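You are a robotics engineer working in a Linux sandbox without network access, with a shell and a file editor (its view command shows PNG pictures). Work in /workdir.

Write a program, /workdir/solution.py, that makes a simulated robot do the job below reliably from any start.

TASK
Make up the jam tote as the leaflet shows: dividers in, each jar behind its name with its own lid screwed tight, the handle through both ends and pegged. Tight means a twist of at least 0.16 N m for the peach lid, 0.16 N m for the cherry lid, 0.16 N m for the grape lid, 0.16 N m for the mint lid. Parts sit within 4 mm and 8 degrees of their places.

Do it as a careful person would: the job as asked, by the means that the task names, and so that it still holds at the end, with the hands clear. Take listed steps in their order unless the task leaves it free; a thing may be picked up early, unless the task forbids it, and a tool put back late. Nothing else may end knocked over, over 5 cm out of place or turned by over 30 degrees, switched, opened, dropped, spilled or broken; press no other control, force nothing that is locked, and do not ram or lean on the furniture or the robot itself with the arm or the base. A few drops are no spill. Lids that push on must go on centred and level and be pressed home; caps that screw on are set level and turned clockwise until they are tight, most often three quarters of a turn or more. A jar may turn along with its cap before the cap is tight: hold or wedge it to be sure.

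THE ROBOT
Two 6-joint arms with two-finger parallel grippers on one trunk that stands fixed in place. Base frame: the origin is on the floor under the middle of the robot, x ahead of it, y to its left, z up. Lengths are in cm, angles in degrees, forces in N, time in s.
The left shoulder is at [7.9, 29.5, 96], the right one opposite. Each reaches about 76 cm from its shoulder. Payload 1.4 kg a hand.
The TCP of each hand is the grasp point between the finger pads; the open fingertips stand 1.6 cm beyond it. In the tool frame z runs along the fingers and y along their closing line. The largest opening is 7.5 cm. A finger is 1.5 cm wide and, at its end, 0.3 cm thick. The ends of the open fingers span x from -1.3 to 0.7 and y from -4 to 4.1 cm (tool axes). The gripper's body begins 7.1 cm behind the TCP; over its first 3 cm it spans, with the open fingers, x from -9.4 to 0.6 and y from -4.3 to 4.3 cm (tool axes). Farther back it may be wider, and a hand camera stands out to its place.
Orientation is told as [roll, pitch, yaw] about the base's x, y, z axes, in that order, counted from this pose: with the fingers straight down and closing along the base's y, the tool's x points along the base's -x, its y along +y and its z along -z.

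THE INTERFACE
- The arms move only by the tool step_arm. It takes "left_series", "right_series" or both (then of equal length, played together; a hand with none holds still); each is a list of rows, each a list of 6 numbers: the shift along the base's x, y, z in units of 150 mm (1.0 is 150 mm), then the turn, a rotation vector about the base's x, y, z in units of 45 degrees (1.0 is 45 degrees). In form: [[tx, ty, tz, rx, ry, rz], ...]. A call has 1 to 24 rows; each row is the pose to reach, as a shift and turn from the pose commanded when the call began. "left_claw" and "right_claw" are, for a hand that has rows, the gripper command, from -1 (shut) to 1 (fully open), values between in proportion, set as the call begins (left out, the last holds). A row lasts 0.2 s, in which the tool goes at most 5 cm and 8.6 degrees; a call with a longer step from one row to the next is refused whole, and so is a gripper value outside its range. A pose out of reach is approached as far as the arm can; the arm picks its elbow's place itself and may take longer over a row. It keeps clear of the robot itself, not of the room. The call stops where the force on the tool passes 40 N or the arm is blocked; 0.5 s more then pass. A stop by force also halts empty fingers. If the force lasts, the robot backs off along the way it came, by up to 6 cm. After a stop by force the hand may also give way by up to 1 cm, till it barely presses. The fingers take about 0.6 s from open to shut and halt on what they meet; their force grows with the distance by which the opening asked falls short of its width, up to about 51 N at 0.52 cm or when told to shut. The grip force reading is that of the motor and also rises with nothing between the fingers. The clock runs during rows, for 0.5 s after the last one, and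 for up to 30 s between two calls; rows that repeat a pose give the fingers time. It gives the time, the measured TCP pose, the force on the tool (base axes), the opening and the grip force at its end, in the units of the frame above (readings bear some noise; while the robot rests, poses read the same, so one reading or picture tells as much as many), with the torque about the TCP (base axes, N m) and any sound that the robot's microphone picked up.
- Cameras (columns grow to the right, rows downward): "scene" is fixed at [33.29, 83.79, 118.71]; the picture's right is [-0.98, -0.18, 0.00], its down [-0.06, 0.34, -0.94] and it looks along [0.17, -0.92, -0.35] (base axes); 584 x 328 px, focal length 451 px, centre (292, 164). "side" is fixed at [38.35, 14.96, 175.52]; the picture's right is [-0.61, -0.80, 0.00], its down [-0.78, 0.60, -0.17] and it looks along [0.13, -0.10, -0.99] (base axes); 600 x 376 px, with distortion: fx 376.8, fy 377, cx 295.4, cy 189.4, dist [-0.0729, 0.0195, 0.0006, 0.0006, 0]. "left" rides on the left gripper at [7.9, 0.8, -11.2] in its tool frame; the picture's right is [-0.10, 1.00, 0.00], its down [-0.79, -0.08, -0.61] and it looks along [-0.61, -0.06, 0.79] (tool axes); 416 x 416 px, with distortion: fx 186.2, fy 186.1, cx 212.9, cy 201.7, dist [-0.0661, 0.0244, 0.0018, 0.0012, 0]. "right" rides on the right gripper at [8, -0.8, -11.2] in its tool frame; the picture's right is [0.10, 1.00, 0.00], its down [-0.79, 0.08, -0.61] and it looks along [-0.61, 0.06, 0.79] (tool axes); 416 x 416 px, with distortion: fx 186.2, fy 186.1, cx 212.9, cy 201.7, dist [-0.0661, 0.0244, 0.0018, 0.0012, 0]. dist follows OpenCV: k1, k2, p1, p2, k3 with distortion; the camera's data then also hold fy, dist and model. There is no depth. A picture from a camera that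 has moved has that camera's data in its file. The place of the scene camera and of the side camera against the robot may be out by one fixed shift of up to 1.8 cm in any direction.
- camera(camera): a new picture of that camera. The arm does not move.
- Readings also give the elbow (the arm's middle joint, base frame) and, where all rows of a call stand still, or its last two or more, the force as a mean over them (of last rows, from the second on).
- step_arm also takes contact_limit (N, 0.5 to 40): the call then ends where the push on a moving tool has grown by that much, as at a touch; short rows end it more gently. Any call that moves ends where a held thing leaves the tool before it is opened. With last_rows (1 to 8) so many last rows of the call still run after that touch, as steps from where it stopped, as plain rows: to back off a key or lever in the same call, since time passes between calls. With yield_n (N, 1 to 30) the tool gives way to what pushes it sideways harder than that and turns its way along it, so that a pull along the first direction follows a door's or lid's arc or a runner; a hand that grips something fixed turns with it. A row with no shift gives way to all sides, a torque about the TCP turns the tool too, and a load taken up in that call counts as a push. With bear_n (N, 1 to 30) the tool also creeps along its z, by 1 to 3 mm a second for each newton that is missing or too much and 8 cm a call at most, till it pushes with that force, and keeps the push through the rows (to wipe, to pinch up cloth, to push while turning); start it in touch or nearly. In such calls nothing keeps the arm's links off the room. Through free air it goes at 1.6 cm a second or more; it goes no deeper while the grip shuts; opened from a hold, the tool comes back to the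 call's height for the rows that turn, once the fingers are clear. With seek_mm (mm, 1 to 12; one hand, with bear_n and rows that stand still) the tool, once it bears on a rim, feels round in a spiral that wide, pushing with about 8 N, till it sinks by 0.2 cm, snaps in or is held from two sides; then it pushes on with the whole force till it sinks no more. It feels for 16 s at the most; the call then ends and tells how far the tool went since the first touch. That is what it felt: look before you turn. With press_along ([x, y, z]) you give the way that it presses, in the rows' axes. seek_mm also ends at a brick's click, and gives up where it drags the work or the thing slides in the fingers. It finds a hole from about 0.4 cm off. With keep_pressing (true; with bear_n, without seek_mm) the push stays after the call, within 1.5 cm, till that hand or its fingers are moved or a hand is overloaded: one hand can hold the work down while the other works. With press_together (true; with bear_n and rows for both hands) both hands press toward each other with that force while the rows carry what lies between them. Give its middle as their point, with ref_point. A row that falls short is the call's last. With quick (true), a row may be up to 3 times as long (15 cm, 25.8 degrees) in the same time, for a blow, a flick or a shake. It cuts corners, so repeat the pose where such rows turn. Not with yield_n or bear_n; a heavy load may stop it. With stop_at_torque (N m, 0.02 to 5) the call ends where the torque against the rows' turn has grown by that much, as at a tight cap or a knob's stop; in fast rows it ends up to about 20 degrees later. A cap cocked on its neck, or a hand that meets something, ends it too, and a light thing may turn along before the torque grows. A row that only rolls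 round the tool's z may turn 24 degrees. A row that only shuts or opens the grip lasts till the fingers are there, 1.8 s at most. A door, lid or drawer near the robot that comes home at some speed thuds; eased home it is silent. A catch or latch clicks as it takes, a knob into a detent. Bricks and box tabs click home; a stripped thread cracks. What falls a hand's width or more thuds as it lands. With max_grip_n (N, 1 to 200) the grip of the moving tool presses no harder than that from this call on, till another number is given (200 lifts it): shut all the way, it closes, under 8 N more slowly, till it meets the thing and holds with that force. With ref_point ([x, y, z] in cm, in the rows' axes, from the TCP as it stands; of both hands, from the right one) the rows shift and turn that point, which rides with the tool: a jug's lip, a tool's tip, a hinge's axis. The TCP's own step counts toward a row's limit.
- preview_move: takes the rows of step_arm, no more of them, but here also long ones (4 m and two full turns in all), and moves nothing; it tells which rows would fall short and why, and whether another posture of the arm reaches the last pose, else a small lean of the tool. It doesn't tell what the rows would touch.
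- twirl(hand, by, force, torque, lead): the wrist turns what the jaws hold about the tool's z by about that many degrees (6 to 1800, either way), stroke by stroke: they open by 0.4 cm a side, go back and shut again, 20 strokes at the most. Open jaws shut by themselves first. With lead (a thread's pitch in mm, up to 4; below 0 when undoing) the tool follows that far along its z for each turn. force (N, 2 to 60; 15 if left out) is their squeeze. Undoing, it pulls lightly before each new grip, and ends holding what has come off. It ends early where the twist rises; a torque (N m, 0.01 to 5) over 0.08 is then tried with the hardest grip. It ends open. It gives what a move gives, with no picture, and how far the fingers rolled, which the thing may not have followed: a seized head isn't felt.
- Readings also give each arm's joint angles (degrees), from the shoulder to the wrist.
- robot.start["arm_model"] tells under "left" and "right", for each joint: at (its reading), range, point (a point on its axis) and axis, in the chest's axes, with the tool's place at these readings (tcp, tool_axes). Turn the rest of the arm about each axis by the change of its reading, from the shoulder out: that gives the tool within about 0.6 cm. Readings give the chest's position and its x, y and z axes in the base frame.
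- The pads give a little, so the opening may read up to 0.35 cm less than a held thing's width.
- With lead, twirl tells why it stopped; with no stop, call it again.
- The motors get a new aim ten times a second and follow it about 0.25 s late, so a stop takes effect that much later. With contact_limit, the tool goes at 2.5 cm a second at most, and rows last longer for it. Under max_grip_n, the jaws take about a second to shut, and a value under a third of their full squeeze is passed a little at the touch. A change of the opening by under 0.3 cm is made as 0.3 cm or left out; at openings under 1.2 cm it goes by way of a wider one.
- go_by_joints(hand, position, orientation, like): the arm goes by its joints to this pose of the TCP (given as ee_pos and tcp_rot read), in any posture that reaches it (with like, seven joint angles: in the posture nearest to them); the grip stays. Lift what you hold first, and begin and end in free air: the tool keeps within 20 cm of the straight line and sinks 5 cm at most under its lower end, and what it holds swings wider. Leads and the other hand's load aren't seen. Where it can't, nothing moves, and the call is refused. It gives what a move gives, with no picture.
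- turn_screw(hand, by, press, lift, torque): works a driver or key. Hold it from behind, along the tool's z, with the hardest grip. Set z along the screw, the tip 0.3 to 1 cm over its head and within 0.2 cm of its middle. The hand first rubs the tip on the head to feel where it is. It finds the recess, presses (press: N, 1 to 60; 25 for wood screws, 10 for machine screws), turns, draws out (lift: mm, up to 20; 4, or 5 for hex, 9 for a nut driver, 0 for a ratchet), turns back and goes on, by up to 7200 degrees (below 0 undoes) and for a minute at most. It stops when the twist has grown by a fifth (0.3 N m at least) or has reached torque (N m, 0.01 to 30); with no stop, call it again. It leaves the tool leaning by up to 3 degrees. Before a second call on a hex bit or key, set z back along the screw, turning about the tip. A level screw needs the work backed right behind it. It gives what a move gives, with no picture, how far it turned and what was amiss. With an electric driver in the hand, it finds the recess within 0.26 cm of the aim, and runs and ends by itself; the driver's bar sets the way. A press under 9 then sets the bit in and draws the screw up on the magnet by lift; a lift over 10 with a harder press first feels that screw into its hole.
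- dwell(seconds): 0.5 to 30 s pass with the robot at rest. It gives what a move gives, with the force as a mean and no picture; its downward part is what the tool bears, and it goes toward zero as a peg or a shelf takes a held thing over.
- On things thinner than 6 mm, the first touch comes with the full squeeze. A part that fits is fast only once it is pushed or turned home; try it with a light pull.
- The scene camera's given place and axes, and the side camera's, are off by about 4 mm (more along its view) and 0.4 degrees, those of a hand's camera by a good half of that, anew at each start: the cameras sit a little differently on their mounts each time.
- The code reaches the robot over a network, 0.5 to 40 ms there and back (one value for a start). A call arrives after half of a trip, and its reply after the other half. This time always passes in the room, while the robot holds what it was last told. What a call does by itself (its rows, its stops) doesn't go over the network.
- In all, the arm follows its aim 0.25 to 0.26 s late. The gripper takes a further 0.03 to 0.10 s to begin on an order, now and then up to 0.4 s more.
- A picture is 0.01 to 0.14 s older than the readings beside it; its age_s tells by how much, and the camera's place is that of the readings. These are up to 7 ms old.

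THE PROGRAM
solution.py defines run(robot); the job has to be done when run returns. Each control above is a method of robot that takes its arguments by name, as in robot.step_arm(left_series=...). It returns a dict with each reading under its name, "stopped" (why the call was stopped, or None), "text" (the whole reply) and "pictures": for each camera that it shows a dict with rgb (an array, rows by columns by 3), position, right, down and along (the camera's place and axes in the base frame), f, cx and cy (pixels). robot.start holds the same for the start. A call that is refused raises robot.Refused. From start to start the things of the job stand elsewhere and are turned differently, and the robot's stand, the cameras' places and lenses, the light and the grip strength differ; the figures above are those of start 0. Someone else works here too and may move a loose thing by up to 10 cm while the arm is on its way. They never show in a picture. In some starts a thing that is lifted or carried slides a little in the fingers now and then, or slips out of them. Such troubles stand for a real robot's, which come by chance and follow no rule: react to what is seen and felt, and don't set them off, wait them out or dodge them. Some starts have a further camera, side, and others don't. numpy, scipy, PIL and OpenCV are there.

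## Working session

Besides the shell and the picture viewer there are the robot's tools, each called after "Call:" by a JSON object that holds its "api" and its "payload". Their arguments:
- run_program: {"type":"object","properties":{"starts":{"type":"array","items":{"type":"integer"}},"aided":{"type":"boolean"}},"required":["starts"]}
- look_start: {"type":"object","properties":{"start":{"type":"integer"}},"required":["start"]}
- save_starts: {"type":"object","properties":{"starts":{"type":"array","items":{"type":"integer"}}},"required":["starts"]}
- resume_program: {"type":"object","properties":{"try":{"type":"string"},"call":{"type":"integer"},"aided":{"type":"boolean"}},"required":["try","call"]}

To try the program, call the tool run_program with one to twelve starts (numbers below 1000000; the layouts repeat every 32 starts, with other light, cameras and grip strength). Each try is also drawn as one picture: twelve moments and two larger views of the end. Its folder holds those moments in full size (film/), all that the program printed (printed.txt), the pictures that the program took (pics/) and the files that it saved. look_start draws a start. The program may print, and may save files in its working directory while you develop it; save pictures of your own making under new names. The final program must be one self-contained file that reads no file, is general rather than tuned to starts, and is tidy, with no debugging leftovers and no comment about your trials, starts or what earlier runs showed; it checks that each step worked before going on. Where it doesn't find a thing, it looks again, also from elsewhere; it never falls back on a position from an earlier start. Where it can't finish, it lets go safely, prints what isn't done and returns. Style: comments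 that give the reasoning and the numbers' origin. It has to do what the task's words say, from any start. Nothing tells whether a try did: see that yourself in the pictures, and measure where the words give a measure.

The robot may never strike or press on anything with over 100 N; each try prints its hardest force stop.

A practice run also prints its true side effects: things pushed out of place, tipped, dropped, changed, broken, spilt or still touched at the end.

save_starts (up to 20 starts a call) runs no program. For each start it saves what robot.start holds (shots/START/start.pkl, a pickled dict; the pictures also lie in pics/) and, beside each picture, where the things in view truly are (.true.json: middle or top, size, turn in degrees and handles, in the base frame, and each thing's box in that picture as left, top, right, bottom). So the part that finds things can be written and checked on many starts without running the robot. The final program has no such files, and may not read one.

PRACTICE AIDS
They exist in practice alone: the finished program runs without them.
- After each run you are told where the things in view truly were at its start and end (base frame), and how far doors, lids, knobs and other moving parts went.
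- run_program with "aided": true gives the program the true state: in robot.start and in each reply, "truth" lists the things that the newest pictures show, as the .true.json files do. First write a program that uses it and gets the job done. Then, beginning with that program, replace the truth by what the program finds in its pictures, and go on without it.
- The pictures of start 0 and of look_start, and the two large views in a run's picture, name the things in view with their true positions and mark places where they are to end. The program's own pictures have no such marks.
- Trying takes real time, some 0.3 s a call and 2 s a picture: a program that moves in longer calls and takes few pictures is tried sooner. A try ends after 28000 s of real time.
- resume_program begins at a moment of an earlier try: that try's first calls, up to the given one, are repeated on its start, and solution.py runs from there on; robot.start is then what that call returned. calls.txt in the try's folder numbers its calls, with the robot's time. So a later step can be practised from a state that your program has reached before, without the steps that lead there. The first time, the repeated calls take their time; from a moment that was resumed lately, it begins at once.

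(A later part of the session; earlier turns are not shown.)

Call:
{"api": "run_program", "payload": {"starts": [0,1,2,3,6,7,10,12,13,15,16,17], "aided": true}}

```text
start 0: the program ran to its end; ended at 152 s after 77 calls; force stops 0; side effects: none; picture: runs/047_start0/film.png
truly, at the start (base frame, cm): divider middle [45.5, 13.5, 76.4], turned -90.0 degrees; divider middle [45.5, 8.5, 76.4], turned -90.0 degrees; peach jam jar middle [61.0, 28.5, 77.4], turned -90.0 degrees; cherry jam jar middle [45.0, 28.5, 77.4], turned -90.0 degrees; grape jam jar middle [53.0, 23.0, 77.4], turned -90.0 degrees; mint jam jar middle [67.5, 22.5, 77.4], turned -90.0 degrees; handle bar middle [67.5, 2.0, 76.6], turned -90.0 degrees; handle peg middle [45.5, 2.2, 76.6], turned -90.0 degrees; handle peg middle [45.5, -2.2, 76.6], turned -90.0 degrees; peach lid middle [53.0, -11.0, 75.4], turned -90.0 degrees; cherry lid middle [61.0, -16.5, 75.4], turned -90.0 degrees; grape lid middle [46.4, -9.5, 75.4], turned -173.0 degrees; mint lid middle [45.5, -16.8, 75.4], turned -90.0 degrees; wooden tote middle [56.0, 6.0, 81.1], turned -90.0 degrees; prep board middle [56.0, 6.0, 75.4], turned -90.0 degrees; orange t-shirt middle [61.1, 49.3, 77.2], its own corners (two of the hem, then the upper outer ends) [[61.6, 41.4, 74.1], [60.7, 48.6, 74.1], [70.9, 54.2, 74.1], [53.4, 43.8, 74.1]], the middle of its top edge [63.3, 57.7, 74.5], 21% lying open
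truly, at the end (base frame, cm): divider middle [45.5, 13.5, 76.4], turned -90.0 degrees; divider middle [45.5, 8.5, 76.4], turned -90.0 degrees; peach jam jar middle [61.0, 28.5, 77.4], turned -90.0 degrees; cherry jam jar middle [45.0, 28.5, 77.4], turned -90.0 degrees; grape jam jar middle [53.0, 23.0, 77.4], turned -90.0 degrees; mint jam jar middle [67.5, 22.5, 77.4], turned -90.0 degrees; handle bar middle [72.4, 2.0, 75.4], turned -90.0 degrees; handle peg middle [45.5, 2.2, 76.6], turned -90.0 degrees; handle peg middle [45.5, -2.2, 76.6], turned -90.0 degrees; peach lid middle [53.0, -11.0, 75.4], turned -90.0 degrees; cherry lid middle [61.0, -16.5, 75.4], turned -90.0 degrees; grape lid middle [46.4, -9.5, 75.4], turned -173.0 degrees; mint lid middle [45.5, -16.8, 75.4], turned -90.0 degrees; orange t-shirt middle [61.1, 49.3, 77.2], its own corners (two of the hem, then the upper outer ends) [[61.6, 41.4, 74.1], [60.7, 48.6, 74.1], [70.9, 54.2, 74.1], [53.4, 43.8, 74.1]], the middle of its top edge [63.3, 57.7, 74.5], 21% lying open; wooden tote middle [56.0, 6.0, 81.1], turned -90.0 degrees; prep board middle [56.0, 6.0, 75.4], turned -90.0 degrees
Trouble (put the handle through both ends): (practice) dropped the handle
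Trouble (lift the handle off the board): the fingers missed the handle
Trouble (lift the handle off the board): the fingers missed the handle
Trouble (lift the handle off the board): the handle is out of reach
Trouble (lift the handle off the board): the handle is out of reach
Trouble (lift the handle off the board): the handle is out of reach
Trouble (lift the handle off the board): the handle is out of reach
Not done: lift the handle off the board; put the handle through both ends

start 1: the program ran to its end; ended at 132 s after 68 calls; force stops 0; side effects: none; picture: runs/047_start1/film.png
truly, at the start (base frame, cm): divider middle [45.5, 3.5, 76.4], turned -90.0 degrees; divider middle [45.5, -1.5, 76.4], turned -90.0 degrees; peach jam jar middle [61.0, 18.5, 77.4], turned -90.0 degrees; cherry jam jar middle [43.7, 17.3, 77.4], turned -106.0 degrees; grape jam jar middle [53.0, 13.0, 77.4], turned -90.0 degrees; mint jam jar middle [67.5, 12.5, 77.4], turned -90.0 degrees; handle bar middle [67.5, -8.0, 76.6], turned -90.0 degrees; handle peg middle [45.5, -7.8, 76.6], turned -90.0 degrees; handle peg middle [45.5, -12.2, 76.6], turned -90.0 degrees; peach lid middle [53.0, -21.0, 75.4], turned -90.0 degrees; cherry lid middle [61.0, -26.5, 75.4], turned -90.0 degrees; grape lid middle [44.5, -19.0, 75.4], turned -90.0 degrees; mint lid middle [45.5, -26.8, 75.4], turned -90.0 degrees; wooden tote middle [56.0, -4.0, 81.1], turned -90.0 degrees; prep board middle [56.0, -4.0, 75.4], turned -90.0 degrees; orange t-shirt middle [61.1, 39.3, 77.2], its own corners (two of the hem, then the upper outer ends) [[61.6, 31.4, 74.1], [60.7, 38.6, 74.1], [70.9, 44.2, 74.1], [53.4, 33.8, 74.1]], the middle of its top edge [63.3, 47.7, 74.5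], 21% lying open
truly, at the end (base frame, cm): divider middle [45.5, 3.5, 76.4], turned -90.0 degrees; divider middle [45.5, -1.5, 76.4], turned -90.0 degrees; peach jam jar middle [61.0, 18.5, 77.4], turned -90.0 degrees; cherry jam jar middle [43.7, 17.3, 77.4], turned -106.0 degrees; grape jam jar middle [53.0, 13.0, 77.4], turned -90.0 degrees; mint jam jar middle [67.5, 12.5, 77.4], turned -90.0 degrees; handle bar middle [72.8, -7.7, 75.4], turned -94.0 degrees; handle peg middle [45.5, -7.8, 76.6], turned -90.0 degrees; handle peg middle [45.5, -12.2, 76.6], turned -90.0 degrees; peach lid middle [53.0, -21.0, 75.4], turned -90.0 degrees; cherry lid middle [61.0, -26.5, 75.4], turned -90.0 degrees; grape lid middle [44.5, -19.0, 75.4], turned -90.0 degrees; mint lid middle [45.5, -26.8, 75.4], turned -90.0 degrees; orange t-shirt middle [61.1, 39.3, 77.2], its own corners (two of the hem, then the upper outer ends) [[61.6, 31.4, 74.1], [60.7, 38.6, 74.1], [70.9, 44.2, 74.1], [53.4, 33.8, 74.1]], the middle of its top edge [63.3, 47.7, 74.5], 21% lying open; wooden tote middle [56.0, -4.0, 81.1], turned -90.0 degrees; prep board middle [56.0, -4.0, 75.4], turned -90.0 degrees
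Trouble (put the handle through both ends): (practice) dropped the handle
Trouble (lift the handle off the board): the fingers missed the handle
Trouble (lift the handle off the board): the fingers missed the handle
Trouble (lift the handle off the board): the handle is out of reach
Trouble (lift the handle off the board): the handle is out of reach
Trouble (lift the handle off the board): the handle is out of reach
Trouble (lift the handle off the board): the handle is out of reach
Not done: lift the handle off the board; put the handle through both ends

start 2: the program ran to its end; ended at 195 s after 110 calls; force stops 0; side effects: none; picture: runs/047_start2/film.png
truly, at the start (base frame, cm): divider middle [45.5, 3.5, 76.4], turned -90.0 degrees; divider middle [45.5, -1.5, 76.4], turned -90.0 degrees; peach jam jar middle [61.0, 18.5, 77.4], turned -90.0 degrees; cherry jam jar middle [45.0, 18.5, 77.4], turned -90.0 degrees; grape jam jar middle [53.1, 11.4, 77.4], turned 81.0 degrees; mint jam jar middle [67.5, 12.5, 77.4], turned -90.0 degrees; handle bar middle [67.5, -8.0, 76.6], turned -90.0 degrees; handle peg middle [45.5, -7.8, 76.6], turned -90.0 degrees; handle peg middle [45.5, -12.2, 76.6], turned -90.0 degrees; peach lid middle [53.0, -21.0, 75.4], turned -90.0 degrees; cherry lid middle [61.0, -26.5, 75.4], turned -90.0 degrees; grape lid middle [46.1, -20.1, 75.4], turned 139.0 degrees; mint lid middle [45.5, -26.8, 75.4], turned -90.0 degrees; wooden tote middle [56.0, -4.0, 81.1], turned -90.0 degrees; prep board middle [56.0, -4.0, 75.4], turned -90.0 degrees; orange t-shirt middle [61.1, 39.3, 77.2], its own corners (two of the hem, then the upper outer ends) [[61.6, 31.4, 74.1], [60.7, 38.6, 74.1], [70.9, 44.2,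 74.1], [53.4, 33.8, 74.1]], the middle of its top edge [63.3, 47.7, 74.5], 21% lying open
truly, at the end (base frame, cm): divider middle [45.5, 3.5, 76.4], turned -90.0 degrees; divider middle [45.5, -1.5, 76.4], turned -90.0 degrees; peach jam jar middle [61.0, 18.5, 77.4], turned -90.0 degrees; cherry jam jar middle [45.0, 18.5, 77.4], turned -90.0 degrees; grape jam jar middle [53.1, 11.4, 77.4], turned 81.0 degrees; mint jam jar middle [67.5, 12.5, 77.4], turned -90.0 degrees; handle bar middle [55.9, -4.1, 85.4], turned -91.0 degrees; handle peg middle [45.5, -7.8, 76.6], turned -90.0 degrees; handle peg middle [45.5, -12.2, 76.6], turned -90.0 degrees; peach lid middle [53.0, -21.0, 75.4], turned -90.0 degrees; cherry lid middle [61.0, -26.5, 75.4], turned -90.0 degrees; grape lid middle [46.1, -20.1, 75.4], turned 139.0 degrees; mint lid middle [45.5, -26.8, 75.4], turned -90.0 degrees; orange t-shirt middle [61.1, 39.3, 77.2], its own corners (two of the hem, then the upper outer ends) [[61.6, 31.4, 74.1], [60.7, 38.6, 74.1], [70.9, 44.2, 74.1], [53.4, 33.8, 74.1]], the middle of its top edge [63.3, 47.7, 74.5], 21% lying open; wooden tote middle [55.9, -4.0, 81.1], turned -91.0 degrees; prep board middle [56.0, -4.0, 75.4], turned -90.0 degrees
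Trouble (put the handle through both ends): (practice) dropped the handle
The tote is made up.

start 3: the program ran to its end; ended at 141 s after 81 calls; force stops 0; side effects: none; picture: runs/047_start3/film.png
truly, at the start (base frame, cm): divider middle [45.5, 13.5, 76.4], turned -90.0 degrees; divider middle [45.5, 8.5, 76.4], turned -90.0 degrees; peach jam jar middle [61.0, 28.5, 77.4], turned -90.0 degrees; cherry jam jar middle [44.5, 27.1, 77.4], turned 159.0 degrees; grape jam jar middle [53.0, 23.0, 77.4], turned -90.0 degrees; mint jam jar middle [67.5, 22.5, 77.4], turned -90.0 degrees; handle bar middle [67.5, 2.0, 76.6], turned -90.0 degrees; handle peg middle [45.5, 2.2, 76.6], turned -90.0 degrees; handle peg middle [45.5, -2.2, 76.6], turned -90.0 degrees; peach lid middle [53.0, -11.0, 75.4], turned -90.0 degrees; cherry lid middle [61.0, -16.5, 75.4], turned -90.0 degrees; grape lid middle [44.5, -9.0, 75.4], turned -90.0 degrees; mint lid middle [45.5, -16.8, 75.4], turned -90.0 degrees; wooden tote middle [56.0, 6.0, 81.1], turned -90.0 degrees; prep board middle [56.0, 6.0, 75.4], turned -90.0 degrees
truly, at the end (base frame, cm): divider middle [42.4, -1.2, 76.4], turned -2.0 degrees; divider middle [56.0, 11.3, 77.0], turned -90.0 degrees; peach jam jar middle [61.0, 28.5, 77.4], turned -90.0 degrees; cherry jam jar middle [44.5, 27.1, 77.4], turned 159.0 degrees; grape jam jar middle [53.0, 23.0, 77.4], turned -90.0 degrees; mint jam jar middle [67.5, 22.5, 77.4], turned -90.0 degrees; handle bar middle [67.5, 2.0, 76.6], turned -90.0 degrees; handle peg middle [45.5, 2.2, 76.6], turned -90.0 degrees; handle peg middle [45.5, -2.2, 76.6], turned -90.0 degrees; peach lid middle [53.0, -11.0, 75.4], turned -90.0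 degrees; cherry lid middle [61.0, -16.5, 75.4], turned -90.0 degrees; grape lid middle [44.5, -9.0, 75.4], turned -90.0 degrees; mint lid middle [45.5, -16.8, 75.4], turned -90.0 degrees; orange t-shirt middle [61.1, 49.3, 77.2], its own corners (two of the hem, then the upper outer ends) [[61.5, 41.4, 74.1], [60.7, 48.6, 74.1], [70.9, 54.2, 74.1], [53.4, 43.8, 74.1]], the middle of its top edge [63.3, 57.7, 74.5], 21% lying open; wooden tote middle [56.0, 6.0, 81.1], turned -90.0 degrees; prep board middle [56.0, 6.0, 75.4], turned -90.0 degrees
Trouble (put the left divider in): (practice) dropped the divider
The tote is made up.

start 6: the program ran to its end; ended at 106 s after 57 calls; force stops 0; side effects: none; picture: runs/047_start6/film.png
truly, at the start (base frame, cm): divider middle [45.5, 3.5, 76.4], turned -90.0 degrees; divider middle [45.5, -1.5, 76.4], turned -90.0 degrees; peach jam jar middle [62.2, 18.3, 77.4], turned -177.0 degrees; cherry jam jar middle [45.0, 18.5, 77.4], turned -90.0 degrees; grape jam jar middle [53.0, 13.0, 77.4], turned -90.0 degrees; mint jam jar middle [67.5, 12.5, 77.4], turned -90.0 degrees; handle bar middle [67.5, -8.0, 76.6], turned -90.0 degrees; handle peg middle [45.5, -7.8, 76.6], turned -90.0 degrees; handle peg middle [45.5, -12.2, 76.6], turned -90.0 degrees; peach lid middle [53.0, -21.0, 75.4], turned -90.0 degrees; cherry lid middle [61.0, -26.5, 75.4], turned -90.0 degrees; grape lid middle [45.7, -17.3, 75.4], turned -62.0 degrees; mint lid middle [45.5, -26.8, 75.4], turned -90.0 degrees; wooden tote middle [56.0, -4.0, 81.1], turned -90.0 degrees; orange t-shirt middle [61.1, 39.3, 77.2], its own corners (two of the hem, then the upper outer ends) [[61.6, 31.4, 74.1], [60.7, 38.6,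 74.1], [70.9, 44.2, 74.1], [53.4, 33.8, 74.1]], the middle of its top edge [63.3, 47.7, 74.5], 21% lying open; prep board middle [56.0, -4.0, 75.4], turned -90.0 degrees
truly, at the end (base frame, cm): divider middle [40.9, 6.8, 76.4], turned -90.0 degrees; divider middle [55.9, 1.2, 77.0], turned -89.0 degrees; peach jam jar middle [62.2, 18.3, 77.4], turned -177.0 degrees; cherry jam jar middle [45.0, 18.5, 77.4], turned -90.0 degrees; grape jam jar middle [53.0, 13.0, 77.4], turned -90.0 degrees; mint jam jar middle [67.5, 12.5, 77.4], turned -90.0 degrees; handle bar middle [67.5, -8.0, 76.6], turned -90.0 degrees; handle peg middle [45.5, -7.8, 76.6], turned -90.0 degrees; handle peg middle [45.5, -12.2, 76.6], turned -90.0 degrees; peach lid middle [53.0, -21.0, 75.4], turned -90.0 degrees; cherry lid middle [61.0, -26.5, 75.4], turned -90.0 degrees; grape lid middle [45.7, -17.3, 75.4], turned -62.0 degrees; mint lid middle [45.5, -26.8, 75.4], turned -90.0 degrees; orange t-shirt middle [61.1, 39.3, 77.2], its own corners (two of the hem, then the upper outer ends) [[61.6, 31.4, 74.1], [60.7, 38.6, 74.1], [70.9, 44.2, 74.1], [53.4, 33.8, 74.1]], the middle of its top edge [63.3, 47.7, 74.5], 21% lying open; wooden tote middle [55.9, -4.0, 81.1], turned -90.0 degrees
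Trouble (put the left divider in): (practice) dropped the divider
The tote is made up.

start 7: the program ran to its end; ended at 112 s after 59 calls; force stops 0; side effects: none; picture: runs/047_start7/film.png
truly, at the start (base frame, cm): divider middle [45.5, 3.5, 76.4], turned -90.0 degrees; divider middle [45.5, -1.5, 76.4], turned -90.0 degrees; peach jam jar middle [61.0, 18.5, 77.4], turned -90.0 degrees; cherry jam jar middle [45.0, 18.5, 77.4], turned -90.0 degrees; grape jam jar middle [53.0, 13.0, 77.4], turned -90.0 degrees; mint jam jar middle [67.5, 12.5, 77.4], turned -90.0 degrees; handle bar middle [67.5, -8.0, 76.6], turned -90.0 degrees; handle peg middle [45.5, -7.8, 76.6], turned -90.0 degrees; handle peg middle [45.5, -12.2, 76.6], turned -90.0 degrees; peach lid middle [53.0, -21.0, 75.4], turned -90.0 degrees; cherry lid middle [61.0, -26.5, 75.4], turned -90.0 degrees; grape lid middle [43.6, -19.8, 75.4], turned -85.0 degrees; mint lid middle [45.5, -26.8, 75.4], turned -90.0 degrees; wooden tote middle [56.0, -4.0, 81.1], turned -90.0 degrees; prep board middle [56.0, -4.0, 75.4], turned -90.0 degrees; orange t-shirt middle [61.1, 39.3, 77.2], its own corners (two of the hem, then the upper outer ends) [[61.6, 31.4, 74.1], [60.7, 38.6, 74.1], [70.9, 44.2, 74.1], [53.4, 33.8, 74.1]], the middle of its top edge [63.3, 47.7, 74.5], 21% lying open
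truly, at the end (base frame, cm): divider middle [45.5, 3.5, 76.4], turned -90.0 degrees; divider middle [45.5, -1.5, 76.4], turned -90.0 degrees; peach jam jar middle [56.0, 4.1, 78.0], turned -155.0 degrees; cherry jam jar middle [45.0, 18.5, 77.4], turned -90.0 degrees; grape jam jar middle [53.0, 13.0, 77.4], turned -90.0 degrees; mint jam jar middle [67.5, 12.5, 77.4], turned -90.0 degrees; handle bar middle [67.5, -8.0, 76.6], turned -90.0 degrees; handle peg middle [45.5, -7.8, 76.6], turned -90.0 degrees; handle peg middle [45.5, -12.2, 76.6], turned -90.0 degrees; peach lid middle [53.0, -21.0, 75.4], turned -90.0 degrees; cherry lid middle [61.0, -26.5, 75.4], turned -90.0 degrees; grape lid middle [43.6, -19.8, 75.4], turned -85.0 degrees; mint lid middle [45.5, -26.8, 75.4], turned -90.0 degrees; orange t-shirt middle [61.1, 39.3, 77.2], its own corners (two of the hem, then the upper outer ends) [[61.6, 31.4, 74.1], [60.7, 38.6, 74.1], [70.9, 44.2, 74.1], [53.4, 33.8, 74.1]], the middle of its top edge [63.3, 47.7, 74.5], 21% lying open; wooden tote middle [56.0, -4.0, 81.1], turned -90.0 degrees; prep board middle [56.0, -4.0, 75.4], turned -90.0 degrees
Trouble (put the peach jar behind its name): out of the left arm's reach
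The tote is made up.

start 10: the program ran to its end; ended at 123 s after 57 calls; force stops 0; side effects: none; picture: runs/047_start10/film.png
truly, at the start (base frame, cm): divider middle [45.5, -1.5, 76.4], turned -90.0 degrees; divider middle [45.5, -6.5, 76.4], turned -90.0 degrees; peach jam jar middle [61.0, 13.5, 77.4], turned -90.0 degrees; cherry jam jar middle [43.1, 15.3, 77.4], turned 81.0 degrees; grape jam jar middle [53.0, 8.0, 77.4], turned -90.0 degrees; mint jam jar middle [67.5, 7.5, 77.4], turned -90.0 degrees; handle bar middle [67.5, -13.0, 76.6], turned -90.0 degrees; handle peg middle [45.5, -12.8, 76.6], turned -90.0 degrees; handle peg middle [45.5, -17.2, 76.6], turned -90.0 degrees; peach lid middle [53.0, -26.0, 75.4], turned -90.0 degrees; cherry lid middle [61.0, -31.5, 75.4], turned -90.0 degrees; grape lid middle [44.5, -24.0, 75.4], turned -90.0 degrees; mint lid middle [45.5, -31.8, 75.4], turned -90.0 degrees; wooden tote middle [56.0, -9.0, 81.1], turned -90.0 degrees; prep board middle [56.0, -9.0, 75.4], turned -90.0 degrees; orange t-shirt middle [61.1, 34.3, 77.2], its own corners (two of the hem, then the upper outer ends) [[61.6, 26.4, 74.1], [60.7, 33.6, 74.1], [70.9, 39.2, 74.1], [53.4, 28.8, 74.1]], the middle of its top edge [63.3, 42.7, 74.5], 21% lying open
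truly, at the end (base frame, cm): divider middle [45.5, -1.5, 76.4], turned -90.0 degrees; divider middle [45.5, -6.5, 76.4], turned -90.0 degrees; peach jam jar middle [61.0, 13.5, 77.4], turned -90.0 degrees; cherry jam jar middle [43.1, 15.3, 77.4], turned 81.0 degrees; grape jam jar middle [56.0, -11.5, 78.0], turned -96.0 degrees; mint jam jar middle [67.5, 7.5, 77.4], turned -90.0 degrees; handle bar middle [67.5, -13.0, 76.6], turned -90.0 degrees; handle peg middle [45.5, -12.8, 76.6], turned -90.0 degrees; handle peg middle [45.5, -17.2, 76.6], turned -90.0 degrees; peach lid middle [53.0, -26.0, 75.4], turned -90.0 degrees; cherry lid middle [61.0, -31.5, 75.4], turned -90.0 degrees; grape lid middle [44.5, -24.0, 75.4], turned -90.0 degrees; mint lid middle [45.5, -31.8, 75.4], turned -90.0 degrees; orange t-shirt middle [61.1, 34.3, 77.2], its own corners (two of the hem, then the upper outer ends) [[61.6, 26.4, 74.1], [60.7, 33.6, 74.1], [70.9, 39.2, 74.1], [53.4, 28.8, 74.1]], the middle of its top edge [63.3, 42.7, 74.5], 21% lying open; wooden tote middle [56.0, -9.0, 81.1], turned -90.0 degrees; prep board middle [56.0, -9.0, 75.4], turned -90.0 degrees
Trouble (put the grape jar behind its name): out of the right arm's reach
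The tote is made up.

start 12: the program ran to its end; ended at 226 s after 149 calls; force stops 0; side effects: none; picture: runs/047_start12/film.png
truly, at the start (base frame, cm): divider middle [45.5, -1.5, 76.4], turned -90.0 degrees; divider middle [45.5, -6.5, 76.4], turned -90.0 degrees; peach jam jar middle [61.0, 13.5, 77.4], turned -90.0 degrees; cherry jam jar middle [45.0, 13.5, 77.4], turned -90.0 degrees; grape jam jar middle [53.0, 8.0, 77.4], turned -90.0 degrees; mint jam jar middle [67.5, 7.5, 77.4], turned -90.0 degrees; handle bar middle [67.5, -13.0, 76.6], turned -90.0 degrees; handle peg middle [45.5, -12.8, 76.6], turned -90.0 degrees; handle peg middle [45.5, -17.2, 76.6], turned -90.0 degrees; peach lid middle [53.3, -24.8, 75.4], turned 101.0 degrees; cherry lid middle [62.7, -31.7, 75.4], turned -58.0 degrees; grape lid middle [44.5, -24.0, 75.4], turned -90.0 degrees; mint lid middle [45.5, -31.8, 75.4], turned -90.0 degrees; orange t-shirt middle [61.1, 34.3, 77.2], its own corners (two of the hem, then the upper outer ends) [[61.6, 26.4, 74.1], [60.7, 33.6, 74.1], [70.9, 39.2, 74.1], [53.4, 28.8, 74.1]], the middle of its top edge [63.3, 42.7, 74.5], 21% lying open
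truly, at the end (base frame, cm): divider middle [45.5, -1.5, 76.4], turned -90.0 degrees; divider middle [45.5, -6.5, 76.4], turned -90.0 degrees; peach jam jar middle [61.0, 13.5, 77.4], turned -90.0 degrees; cherry jam jar middle [45.0, 13.5, 77.4], turned -90.0 degrees; grape jam jar middle [53.0, 8.0, 77.4], turned -90.0 degrees; mint jam jar middle [67.5, 7.5, 77.4], turned -90.0 degrees; handle bar middle [55.9, -9.3, 85.4], turned -91.0 degrees; handle peg middle [56.1, 2.7, 85.8], turned -84.0 degrees; handle peg middle [55.6, -21.2, 85.8], turned -100.0 degrees; peach lid middle [53.3, -24.8, 75.4], turned 101.0 degrees; cherry lid middle [62.7, -31.7, 75.4], turned -58.0 degrees; grape lid middle [44.5, -24.0, 75.4], turned -90.0 degrees; mint lid middle [45.5, -31.8, 75.4], turned -90.0 degrees; orange t-shirt middle [61.1, 34.3, 77.2], its own corners (two of the hem, then the upper outer ends) [[61.6, 26.4, 74.1], [60.7, 33.6, 74.1], [70.9, 39.2, 74.1], [53.4, 28.8, 74.1]], the middle of its top edge [63.3, 42.7, 74.5], 21% lying open; wooden tote middle [55.9, -9.1, 81.1], turned -91.0 degrees; prep board middle [56.0, -9.0, 75.4], turned -90.0 degrees
The tote is made up.

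start 13: the program ran to its end; ended at 386 s after 231 calls; force stops 0; side effects: none; picture: runs/047_start13/film.png
truly, at the start (base frame, cm): divider middle [45.5, 13.5, 76.4], turned -90.0 degrees; divider middle [45.5, 8.5, 76.4], turned -90.0 degrees; peach jam jar middle [61.0, 28.5, 77.4], turned -90.0 degrees; cherry jam jar middle [45.0, 28.5, 77.4], turned -90.0 degrees; grape jam jar middle [54.0, 24.6, 77.4], turned -85.0 degrees; mint jam jar middle [67.5, 22.5, 77.4], turned -90.0 degrees; handle bar middle [67.5, 2.0, 76.6], turned -90.0 degrees; handle peg middle [45.5, 2.2, 76.6], turned -90.0 degrees; handle peg middle [45.5, -2.2, 76.6], turned -90.0 degrees; peach lid middle [52.1, -12.9, 75.4], turned -100.0 degrees; cherry lid middle [61.0, -16.5, 75.4], turned -90.0 degrees; grape lid middle [44.5, -9.0, 75.4], turned -90.0 degrees; mint lid middle [45.5, -16.8, 75.4], turned -90.0 degrees; wooden tote middle [56.0, 6.0, 81.1], turned -90.0 degrees; prep board middle [56.0, 6.0, 75.4], turned -90.0 degrees; orange t-shirt middle [61.1, 49.3, 77.2], its own corners (two of the hem, then the upper outer ends) [[61.6, 41.4, 74.1], [60.7, 48.6, 74.1], [70.9, 54.2, 74.1], [53.4, 43.8, 74.1]], the middle of its top edge [63.3, 57.7, 74.5], 21% lying open
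truly, at the end (base frame, cm): divider middle [45.5, 13.5, 76.4], turned -90.0 degrees; divider middle [45.5, 8.5, 76.4], turned -90.0 degrees; peach jam jar middle [55.1, 12.0, 78.0], turned -80.0 degrees; cherry jam jar middle [45.0, 28.5, 77.4], turned -90.0 degrees; grape jam jar middle [54.0, 24.6, 77.4], turned -85.0 degrees; mint jam jar middle [67.5, 22.5, 77.4], turned -90.0 degrees; handle bar middle [67.5, 2.0, 76.6], turned -90.0 degrees; handle peg middle [45.5, 2.2, 76.6], turned -90.0 degrees; handle peg middle [45.5, -2.2, 76.6], turned -90.0 degrees; peach lid middle [55.1, 12.0, 80.5], turned 146.0 degrees; cherry lid middle [61.0, -16.5, 75.4], turned -90.0 degrees; grape lid middle [44.5, -9.0, 75.4], turned -90.0 degrees; mint lid middle [45.5, -16.8, 75.4], turned -90.0 degrees; orange t-shirt middle [61.1, 49.3, 77.2], its own corners (two of the hem, then the upper outer ends) [[61.6, 41.4, 74.1], [60.7, 48.6, 74.1], [70.9, 54.2, 74.1], [53.4, 43.8, 74.1]], the middle of its top edge [63.3, 57.7, 74.5], 21% lying open; wooden tote middle [55.5, 6.1, 81.1], turned -88.0 degrees; prep board middle [56.0, 6.0, 75.4], turned -90.0 degrees
Trouble (set the peach lid on): (practice) dropped the peach lid
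Trouble (screw the peach lid tight): the fingers missed the peach lid
Trouble (set the peach lid on): the peach lid was moved
Trouble (set the peach lid on): the peach lid was moved
Trouble (set the peach lid on): the peach lid is out of reach
Trouble (set the peach lid on): the peach lid is out of reach
Not done: set the peach lid on; screw the peach lid tight

start 15: the program ran to its end; ended at 241 s after 155 calls; force stops 0; side effects: none; picture: runs/047_start15/film.png
truly, at the start (base frame, cm): divider middle [45.5, -1.5, 76.4], turned -90.0 degrees; divider middle [45.5, -6.5, 76.4], turned -90.0 degrees; peach jam jar middle [59.6, 14.6, 77.4], turned 100.0 degrees; cherry jam jar middle [45.0, 13.5, 77.4], turned -90.0 degrees; grape jam jar middle [52.0, 9.9, 77.4], turned 68.0 degrees; mint jam jar middle [67.5, 7.5, 77.4], turned -90.0 degrees; handle bar middle [67.5, -13.0, 76.6], turned -90.0 degrees; handle peg middle [45.5, -12.8, 76.6], turned -90.0 degrees; handle peg middle [45.5, -17.2, 76.6], turned -90.0 degrees; peach lid middle [53.0, -26.0, 75.4], turned -90.0 degrees; cherry lid middle [61.0, -31.5, 75.4], turned -90.0 degrees; grape lid middle [46.2, -24.4, 75.4], turned -158.0 degrees; mint lid middle [45.5, -31.8, 75.4], turned -90.0 degrees; wooden tote middle [56.0, -9.0, 81.1], turned -90.0 degrees; prep board middle [56.0, -9.0, 75.4], turned -90.0 degrees; orange t-shirt middle [61.1, 34.3, 77.2], its own corners (two of the hem, then the upper outer ends) [[61.6, 26.4, 74.1], [60.7, 33.6, 74.1], [70.9, 39.2, 74.1], [53.4, 28.8, 74.1]], the middle of its top edge [63.3, 42.7, 74.5], 21% lying open
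truly, at the end (base frame, cm): divider middle [45.5, -1.5, 76.4], turned -90.0 degrees; divider middle [45.5, -6.5, 76.4], turned -90.0 degrees; peach jam jar middle [59.6, 14.6, 77.4], turned 100.0 degrees; cherry jam jar middle [45.0, 13.5, 77.4], turned -90.0 degrees; grape jam jar middle [52.0, 9.9, 77.4], turned 68.0 degrees; mint jam jar middle [67.5, 7.5, 77.4], turned -90.0 degrees; handle bar middle [55.6, -8.4, 85.4], turned -92.0 degrees; handle peg middle [56.1, 3.6, 85.8], turned -12.0 degrees; handle peg middle [45.5, -17.2, 76.6], turned -90.0 degrees; peach lid middle [53.0, -26.0, 75.4], turned -90.0 degrees; cherry lid middle [61.0, -31.5, 75.4], turned -90.0 degrees; grape lid middle [46.2, -24.4, 75.4], turned -158.0 degrees; mint lid middle [45.5, -31.8, 75.4], turned -90.0 degrees; orange t-shirt middle [61.1, 34.3, 77.2], its own corners (two of the hem, then the upper outer ends) [[61.6, 26.4, 74.1], [60.7, 33.6, 74.1], [70.9, 39.2, 74.1], [53.4, 28.8, 74.1]], the middle of its top edge [63.3, 42.7, 74.5], 21% lying open; wooden tote middle [55.6, -8.5, 81.1], turned -93.0 degrees; prep board middle [56.0, -9.0, 75.4], turned -90.0 degrees
Trouble (peg the handle's left end): (practice) dropped the peg
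The tote is made up.

start 16: the program ran to its end; ended at 739 s after 474 calls; force stops 0; side effects: none; picture: runs/047_start16/film.png
truly, at the start (base frame, cm): divider middle [45.5, 3.5, 76.4], turned -90.0 degrees; divider middle [45.5, -1.5, 76.4], turned -90.0 degrees; peach jam jar middle [61.0, 18.5, 77.4], turned -90.0 degrees; cherry jam jar middle [45.0, 18.5, 77.4], turned -90.0 degrees; grape jam jar middle [53.0, 13.0, 77.4], turned -90.0 degrees; mint jam jar middle [67.5, 12.5, 77.4], turned -90.0 degrees; handle bar middle [67.5, -8.0, 76.6], turned -90.0 degrees; handle peg middle [45.5, -7.8, 76.6], turned -90.0 degrees; handle peg middle [45.5, -12.2, 76.6], turned -90.0 degrees; peach lid middle [53.0, -21.0, 75.4], turned -90.0 degrees; cherry lid middle [61.0, -26.5, 75.4], turned -90.0 degrees; grape lid middle [44.5, -19.0, 75.4], turned -90.0 degrees; mint lid middle [43.5, -27.0, 75.4], turned 80.0 degrees; wooden tote middle [56.0, -4.0, 81.1], turned -90.0 degrees; prep board middle [56.0, -4.0, 75.4], turned -90.0 degrees; orange t-shirt middle [61.1, 39.3, 77.2], its own corners (two of the hem, then the upper outer ends) [[61.6, 31.4, 74.1], [60.7, 38.6, 74.1], [70.9, 44.2, 74.1], [53.4, 33.8, 74.1]], the middle of its top edge [63.3, 47.7, 74.5], 21% lying open
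truly, at the end (base frame, cm): divider middle [45.5, 3.5, 76.4], turned -90.0 degrees; divider middle [45.5, -1.5, 76.4], turned -90.0 degrees; peach jam jar middle [61.0, 18.5, 77.4], turned -90.0 degrees; cherry jam jar middle [45.0, 18.5, 77.4], turned -90.0 degrees; grape jam jar middle [53.0, 13.0, 77.4], turned -90.0 degrees; mint jam jar middle [56.0, -12.5, 78.0], turned 9.0 degrees; handle bar middle [67.5, -8.0, 76.6], turned -90.0 degrees; handle peg middle [45.5, -7.8, 76.6], turned -90.0 degrees; handle peg middle [45.5, -12.2, 76.6], turned -90.0 degrees; peach lid middle [53.0, -21.0, 75.4], turned -90.0 degrees; cherry lid middle [61.0, -26.5, 75.4], turned -90.0 degrees; grape lid middle [44.5, -19.0, 75.4], turned -90.0 degrees; mint lid middle [56.0, -12.5, 80.3], turned 9.0 degrees; orange t-shirt middle [61.1, 39.3, 77.2], its own corners (two of the hem, then the upper outer ends) [[61.6, 31.4, 74.1], [60.7, 38.6, 74.1], [70.9, 44.2, 74.1], [53.4, 33.8, 74.1]], the middle of its top edge [63.3, 47.7, 74.5], 21% lying open; wooden tote middle [55.9, -4.6, 81.1], turned -91.0 degrees; prep board middle [56.0, -4.0, 75.4], turned -90.0 degrees
Trouble (set the mint lid on): (practice) dropped the mint lid
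The tote is made up.

start 17: the program ran to its end; ended at 127 s after 67 calls; force stops 0; side effects: none; picture: runs/047_start17/film.png
truly, at the start (base frame, cm): divider middle [45.5, -1.5, 76.4], turned -90.0 degrees; divider middle [45.5, -6.5, 76.4], turned -90.0 degrees; peach jam jar middle [61.0, 13.5, 77.4], turned -90.0 degrees; cherry jam jar middle [46.3, 15.0, 77.4], turned -53.0 degrees; grape jam jar middle [54.3, 9.7, 77.4], turned 124.0 degrees; mint jam jar middle [67.5, 7.5, 77.4], turned -90.0 degrees; handle bar middle [67.5, -13.0, 76.6], turned -90.0 degrees; handle peg middle [45.5, -12.8, 76.6], turned -90.0 degrees; handle peg middle [45.5, -17.2, 76.6], turned -90.0 degrees; peach lid middle [53.0, -26.0, 75.4], turned -90.0 degrees; cherry lid middle [61.0, -31.5, 75.4], turned -90.0 degrees; grape lid middle [46.8, -25.6, 75.4], turned 99.0 degrees; mint lid middle [45.5, -31.8, 75.4], turned -90.0 degrees; wooden tote middle [56.0, -9.0, 81.1], turned -90.0 degrees; prep board middle [56.0, -9.0, 75.4], turned -90.0 degrees; orange t-shirt middle [61.1, 34.3, 77.2], its own corners (two of the hem, then the upper outer ends) [[61.6, 26.4, 74.1], [60.7, 33.6, 74.1], [70.9, 39.2, 74.1], [53.4, 28.8, 74.1]], the middle of its top edge [63.3, 42.7, 74.5], 21% lying open
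truly, at the end (base frame, cm): divider middle [55.9, -3.7, 77.0], turned -89.0 degrees; divider middle [45.5, -6.5, 76.4], turned -90.0 degrees; peach jam jar middle [61.0, 13.5, 77.4], turned -90.0 degrees; cherry jam jar middle [46.3, 15.0, 77.4], turned -53.0 degrees; grape jam jar middle [54.3, 9.7, 77.4], turned 124.0 degrees; mint jam jar middle [67.5, 7.5, 77.4], turned -90.0 degrees; handle bar middle [67.5, -13.0, 76.6], turned -90.0 degrees; handle peg middle [45.5, -12.8, 76.6], turned -90.0 degrees; handle peg middle [45.5, -17.2, 76.6], turned -90.0 degrees; peach lid middle [53.0, -26.0, 75.4], turned -90.0 degrees; cherry lid middle [61.0, -31.5, 75.4], turned -90.0 degrees; grape lid middle [46.8, -25.6, 75.4], turned 99.0 degrees; mint lid middle [45.5, -31.8, 75.4], turned -90.0 degrees; orange t-shirt middle [61.1, 34.3, 77.2], its own corners (two of the hem, then the upper outer ends) [[61.6, 26.4, 74.1], [60.7, 33.6, 74.1], [70.9, 39.2, 74.1], [53.4, 28.8, 74.1]], the middle of its top edge [63.3, 42.7, 74.5], 21% lying open; wooden tote middle [56.0, -9.0, 81.1], turned -90.0 degrees; prep board middle [56.0, -9.0, 75.4], turned -90.0 degrees
Trouble (put the left divider in): (practice) dropped the divider
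The tote is made up.
```

```bash
cd /workdir; for s in 0 1; do echo == $s; grep -v "TEXT\|^\[[0-9]*\] look True\|TRUTH" runs/047_start$s/dev.txt | cut -c1-190 | sed -n 4,26p; done; echo; grep -A3 -B1 "SCEN" runs/047_start{3,6,17}/dev.txt | cut -c1-170; for s in 3 6; do grep "stand_up\|pick calls\|put_down" runs/047_start$s/dev.txt | cut -c1-150; done
```

```text
== 0
[24] pick calls 12 0.8s right handle gap 1.73
[25] travel calls 1 0.1s right at [ 14.47 -17.11   4.23] course 90 tilt 52 q [ 12. -26.  51.  13. -29. -75.] err [-0.16  0.   -0.17]
[25] SCEN drop at [15.07 -3.91  3.82] 0.9281126928514623
[26] PRINT Trouble (put the handle through both ends): (practice) dropped the handle
[26] STATE trouble
[29] travel calls 1 0.3s right at [-0.35 -3.21 10.04] course 22 tilt 33 q [ 36. -31.  35.  52.  10.  13.] err [0.28 0.16 0.49]
[30] recover calls 4 0.8s 
[31] travel calls 1 0.0s left at [-23.11  25.61  26.2 ] course -8 tilt 15 q [  4. -94.  86.  83.   5.  15.] err [ 0.04  0.01 -0.1 ]
[32] travel calls 1 0.0s right at [6.07 1.07 8.63] course 11 tilt 52 q [ 34. -28.  42.  22.   8.  28.] err [0.35 0.05 0.72]
[36] travel calls 2 0.1s right at [-20.87 -38.35  26.2 ] course 12 tilt 15 q [ -7. -92.  83.  81.  -7. -15.] err [ 0.04 -0.02 -0.36]
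[37] travel calls 1 0.0s left at [14.19  9.26  8.55] course -88 tilt 43 q [-10. -22.  28.  46.  26.  82.] err [ 0.13  0.16 -0.02]
[43] settle calls 2 0.0s (True, array([ 0.1 , -0.12,  0.01, -0.28,  0.33, -0.22]))
[47] pick TROUBLE the fingers missed the handle
[47] perch_bar TROUBLE the fingers missed the handle
[47] PRINT Trouble (lift the handle off the board): the fingers missed the handle
[47] STATE trouble
[49] travel calls 1 0.1s left at [-6.79 -1.09 10.72] course -136 tilt 18 q [-37. -50.  71.  54.  -5. 102.] err [-0.04  0.    0.12]
[50] recover calls 3 0.7s 
[52] travel calls 1 0.0s right at [ 14.98 -17.48   6.05] course 91 tilt 43 q [ 13. -20.  29.  38. -25. -75.] err [-0.46 -0.04 -0.62]
[61] settle calls 4 0.1s (True, array([ 0.14,  0.07,  0.04,  0.16,  0.02, -0.21]))
[65] pick TROUBLE the fingers missed the handle
[65] perch_bar TROUBLE the fingers missed the handle
[65] PRINT Trouble (lift the handle off the board): the fingers missed the handle
== 1
[25] pick calls 13 0.6s right handle gap 1.73
[26] travel calls 1 0.1s right at [ 13.24 -16.6    4.23] course -90 tilt 42 q [ 11. -25.  46.  33.  23.  98.] err [-0.29 -0.06 -0.46]
[26] SCEN drop at [14.06 -4.03  4.08] 1.0151705847990353
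[27] PRINT Trouble (put the handle through both ends): (practice) dropped the handle
[27] STATE trouble
[31] travel calls 2 0.3s right at [-0.51  2.83 13.48] course -10 tilt 43 q [ 32. -46.  60.  37.  16.  41.] err [ 0.11 -0.22 -0.03]
[32] recover calls 5 0.8s 
[33] travel calls 1 0.0s left at [-22.2  36.8  26.2] course -10 tilt 15 q [  5. -93.  86.  82.   4.  13.] err [ 0.13  0.02 -0.02]
[34] travel calls 1 0.0s right at [ 8.98 -0.67  8.43] course 1 tilt 51 q [ 24. -30.  47.  24.  11.  25.] err [0.01 0.22 0.25]
[37] travel calls 1 0.2s right at [ 13.7  -17.56   8.55] course 83 tilt 43 q [  6. -24.  32.  47. -21. -80.] err [0.03 0.09 0.04]
[43] settle calls 2 0.0s (True, array([-0.02,  0.06,  0.02, -0.07,  0.1 ,  0.01]))
[47] pick TROUBLE the fingers missed the handle
[47] perch_bar TROUBLE the fingers missed the handle
[47] PRINT Trouble (lift the handle off the board): the fingers missed the handle
[47] STATE trouble
[49] travel calls 1 0.1s right at [-1.67 -0.37 11.18] course 19 tilt 46 q [ 33. -49.  71.  27.  20.   1.] err [0.05 0.02 0.07]
[50] recover calls 3 0.9s 
[51] travel calls 1 0.1s right at [ 13.77 -17.67   8.55] course 84 tilt 43 q [  6. -24.  31.  47. -21. -81.] err [-0.08  0.35 -0.09]
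[57] settle calls 2 0.0s (True, array([ 0.06, -0.07,  0.04,  0.02,  0.  , -0.2 ]))
[61] pick TROUBLE the fingers missed the handle
[61] perch_bar TROUBLE the fingers missed the handle
[61] PRINT Trouble (lift the handle off the board): the fingers missed the handle
[61] STATE trouble

runs/047_start3/dev.txt-[23] travel calls 1 0.0s left at [-13.38  10.56   9.57] course 0 tilt 52 q [-35. -71. 116.   8. -40.  -9.] err [ 0.03 -0.08  0.15]
runs/047_start3/dev.txt:[23] SCEN drop at [-12.74  11.79   6.33] 20.438899327316683
runs/047_start3/dev.txt-[24] PRINT Trouble (put the left divider in): (practice) dropped the divider
runs/047_start3/dev.txt-[24] STATE trouble
runs/047_start3/dev.txt-[24] TRUTH divider [45.5, 13.5, 76.4] yaw -90.0 tilt 0; divider [45.5, 8.5, 76.4] yaw -90.0 tilt 0; peach jam jar [61.0, 28.5, 77.4] yaw -90.0 til
--
runs/047_start6/dev.txt-[23] travel calls 1 0.1s left at [-11.92  10.64   9.27] course -0 tilt 5 q [-29. -42.  54.  74.  -2. -33.] err [ 0.08 -0.13  0.  ]
runs/047_start6/dev.txt:[23] SCEN drop at [-13.76  10.79   6.56] 45.68738074578449
runs/047_start6/dev.txt-[24] PRINT Trouble (put the left divider in): (practice) dropped the divider
runs/047_start6/dev.txt-[24] STATE trouble
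runs/047_start6/dev.txt-[24] TRUTH divider [45.5, 3.5, 76.4] yaw -90.0 tilt 0; divider [45.5, -1.5, 76.4] yaw -90.0 tilt 0; peach jam jar [62.2, 18.3, 77.4] yaw -177.0 ti
--
runs/047_start17/dev.txt-[24] travel calls 1 0.0s right at [-8.2   7.66  6.76] course 0 tilt 50 q [ 42. -54.  93.   7.  29.  31.] err [-0.09 -0.05 -0.06]
runs/047_start17/dev.txt:[24] SCEN drop at [-7.28  7.73  3.78] 0.2677912266535575
runs/047_start17/dev.txt-[25] PRINT Trouble (put the left divider in): (practice) dropped the divider
runs/047_start17/dev.txt-[25] STATE trouble
runs/047_start17/dev.txt-[25] TRUTH divider [45.5, -1.5, 76.4] yaw -90.0 tilt 0; divider [45.5, -6.5, 76.4] yaw -90.0 tilt 0; peach jam jar [61.0, 13.5, 77.4] yaw -90.0 t
[22] pick calls 10 1.0s left divider gap 0.29
[43] pick calls 13 0.7s left divider gap 5.46
[53] put_down calls 10 1.3s 
[53] stand_up calls 23 2.6s 
[63] pick calls 10 1.1s left divider gap 0.29
[22] pick calls 10 0.9s left divider gap 0.36
[41] pick calls 11 1.0s right divider gap 0.31
```

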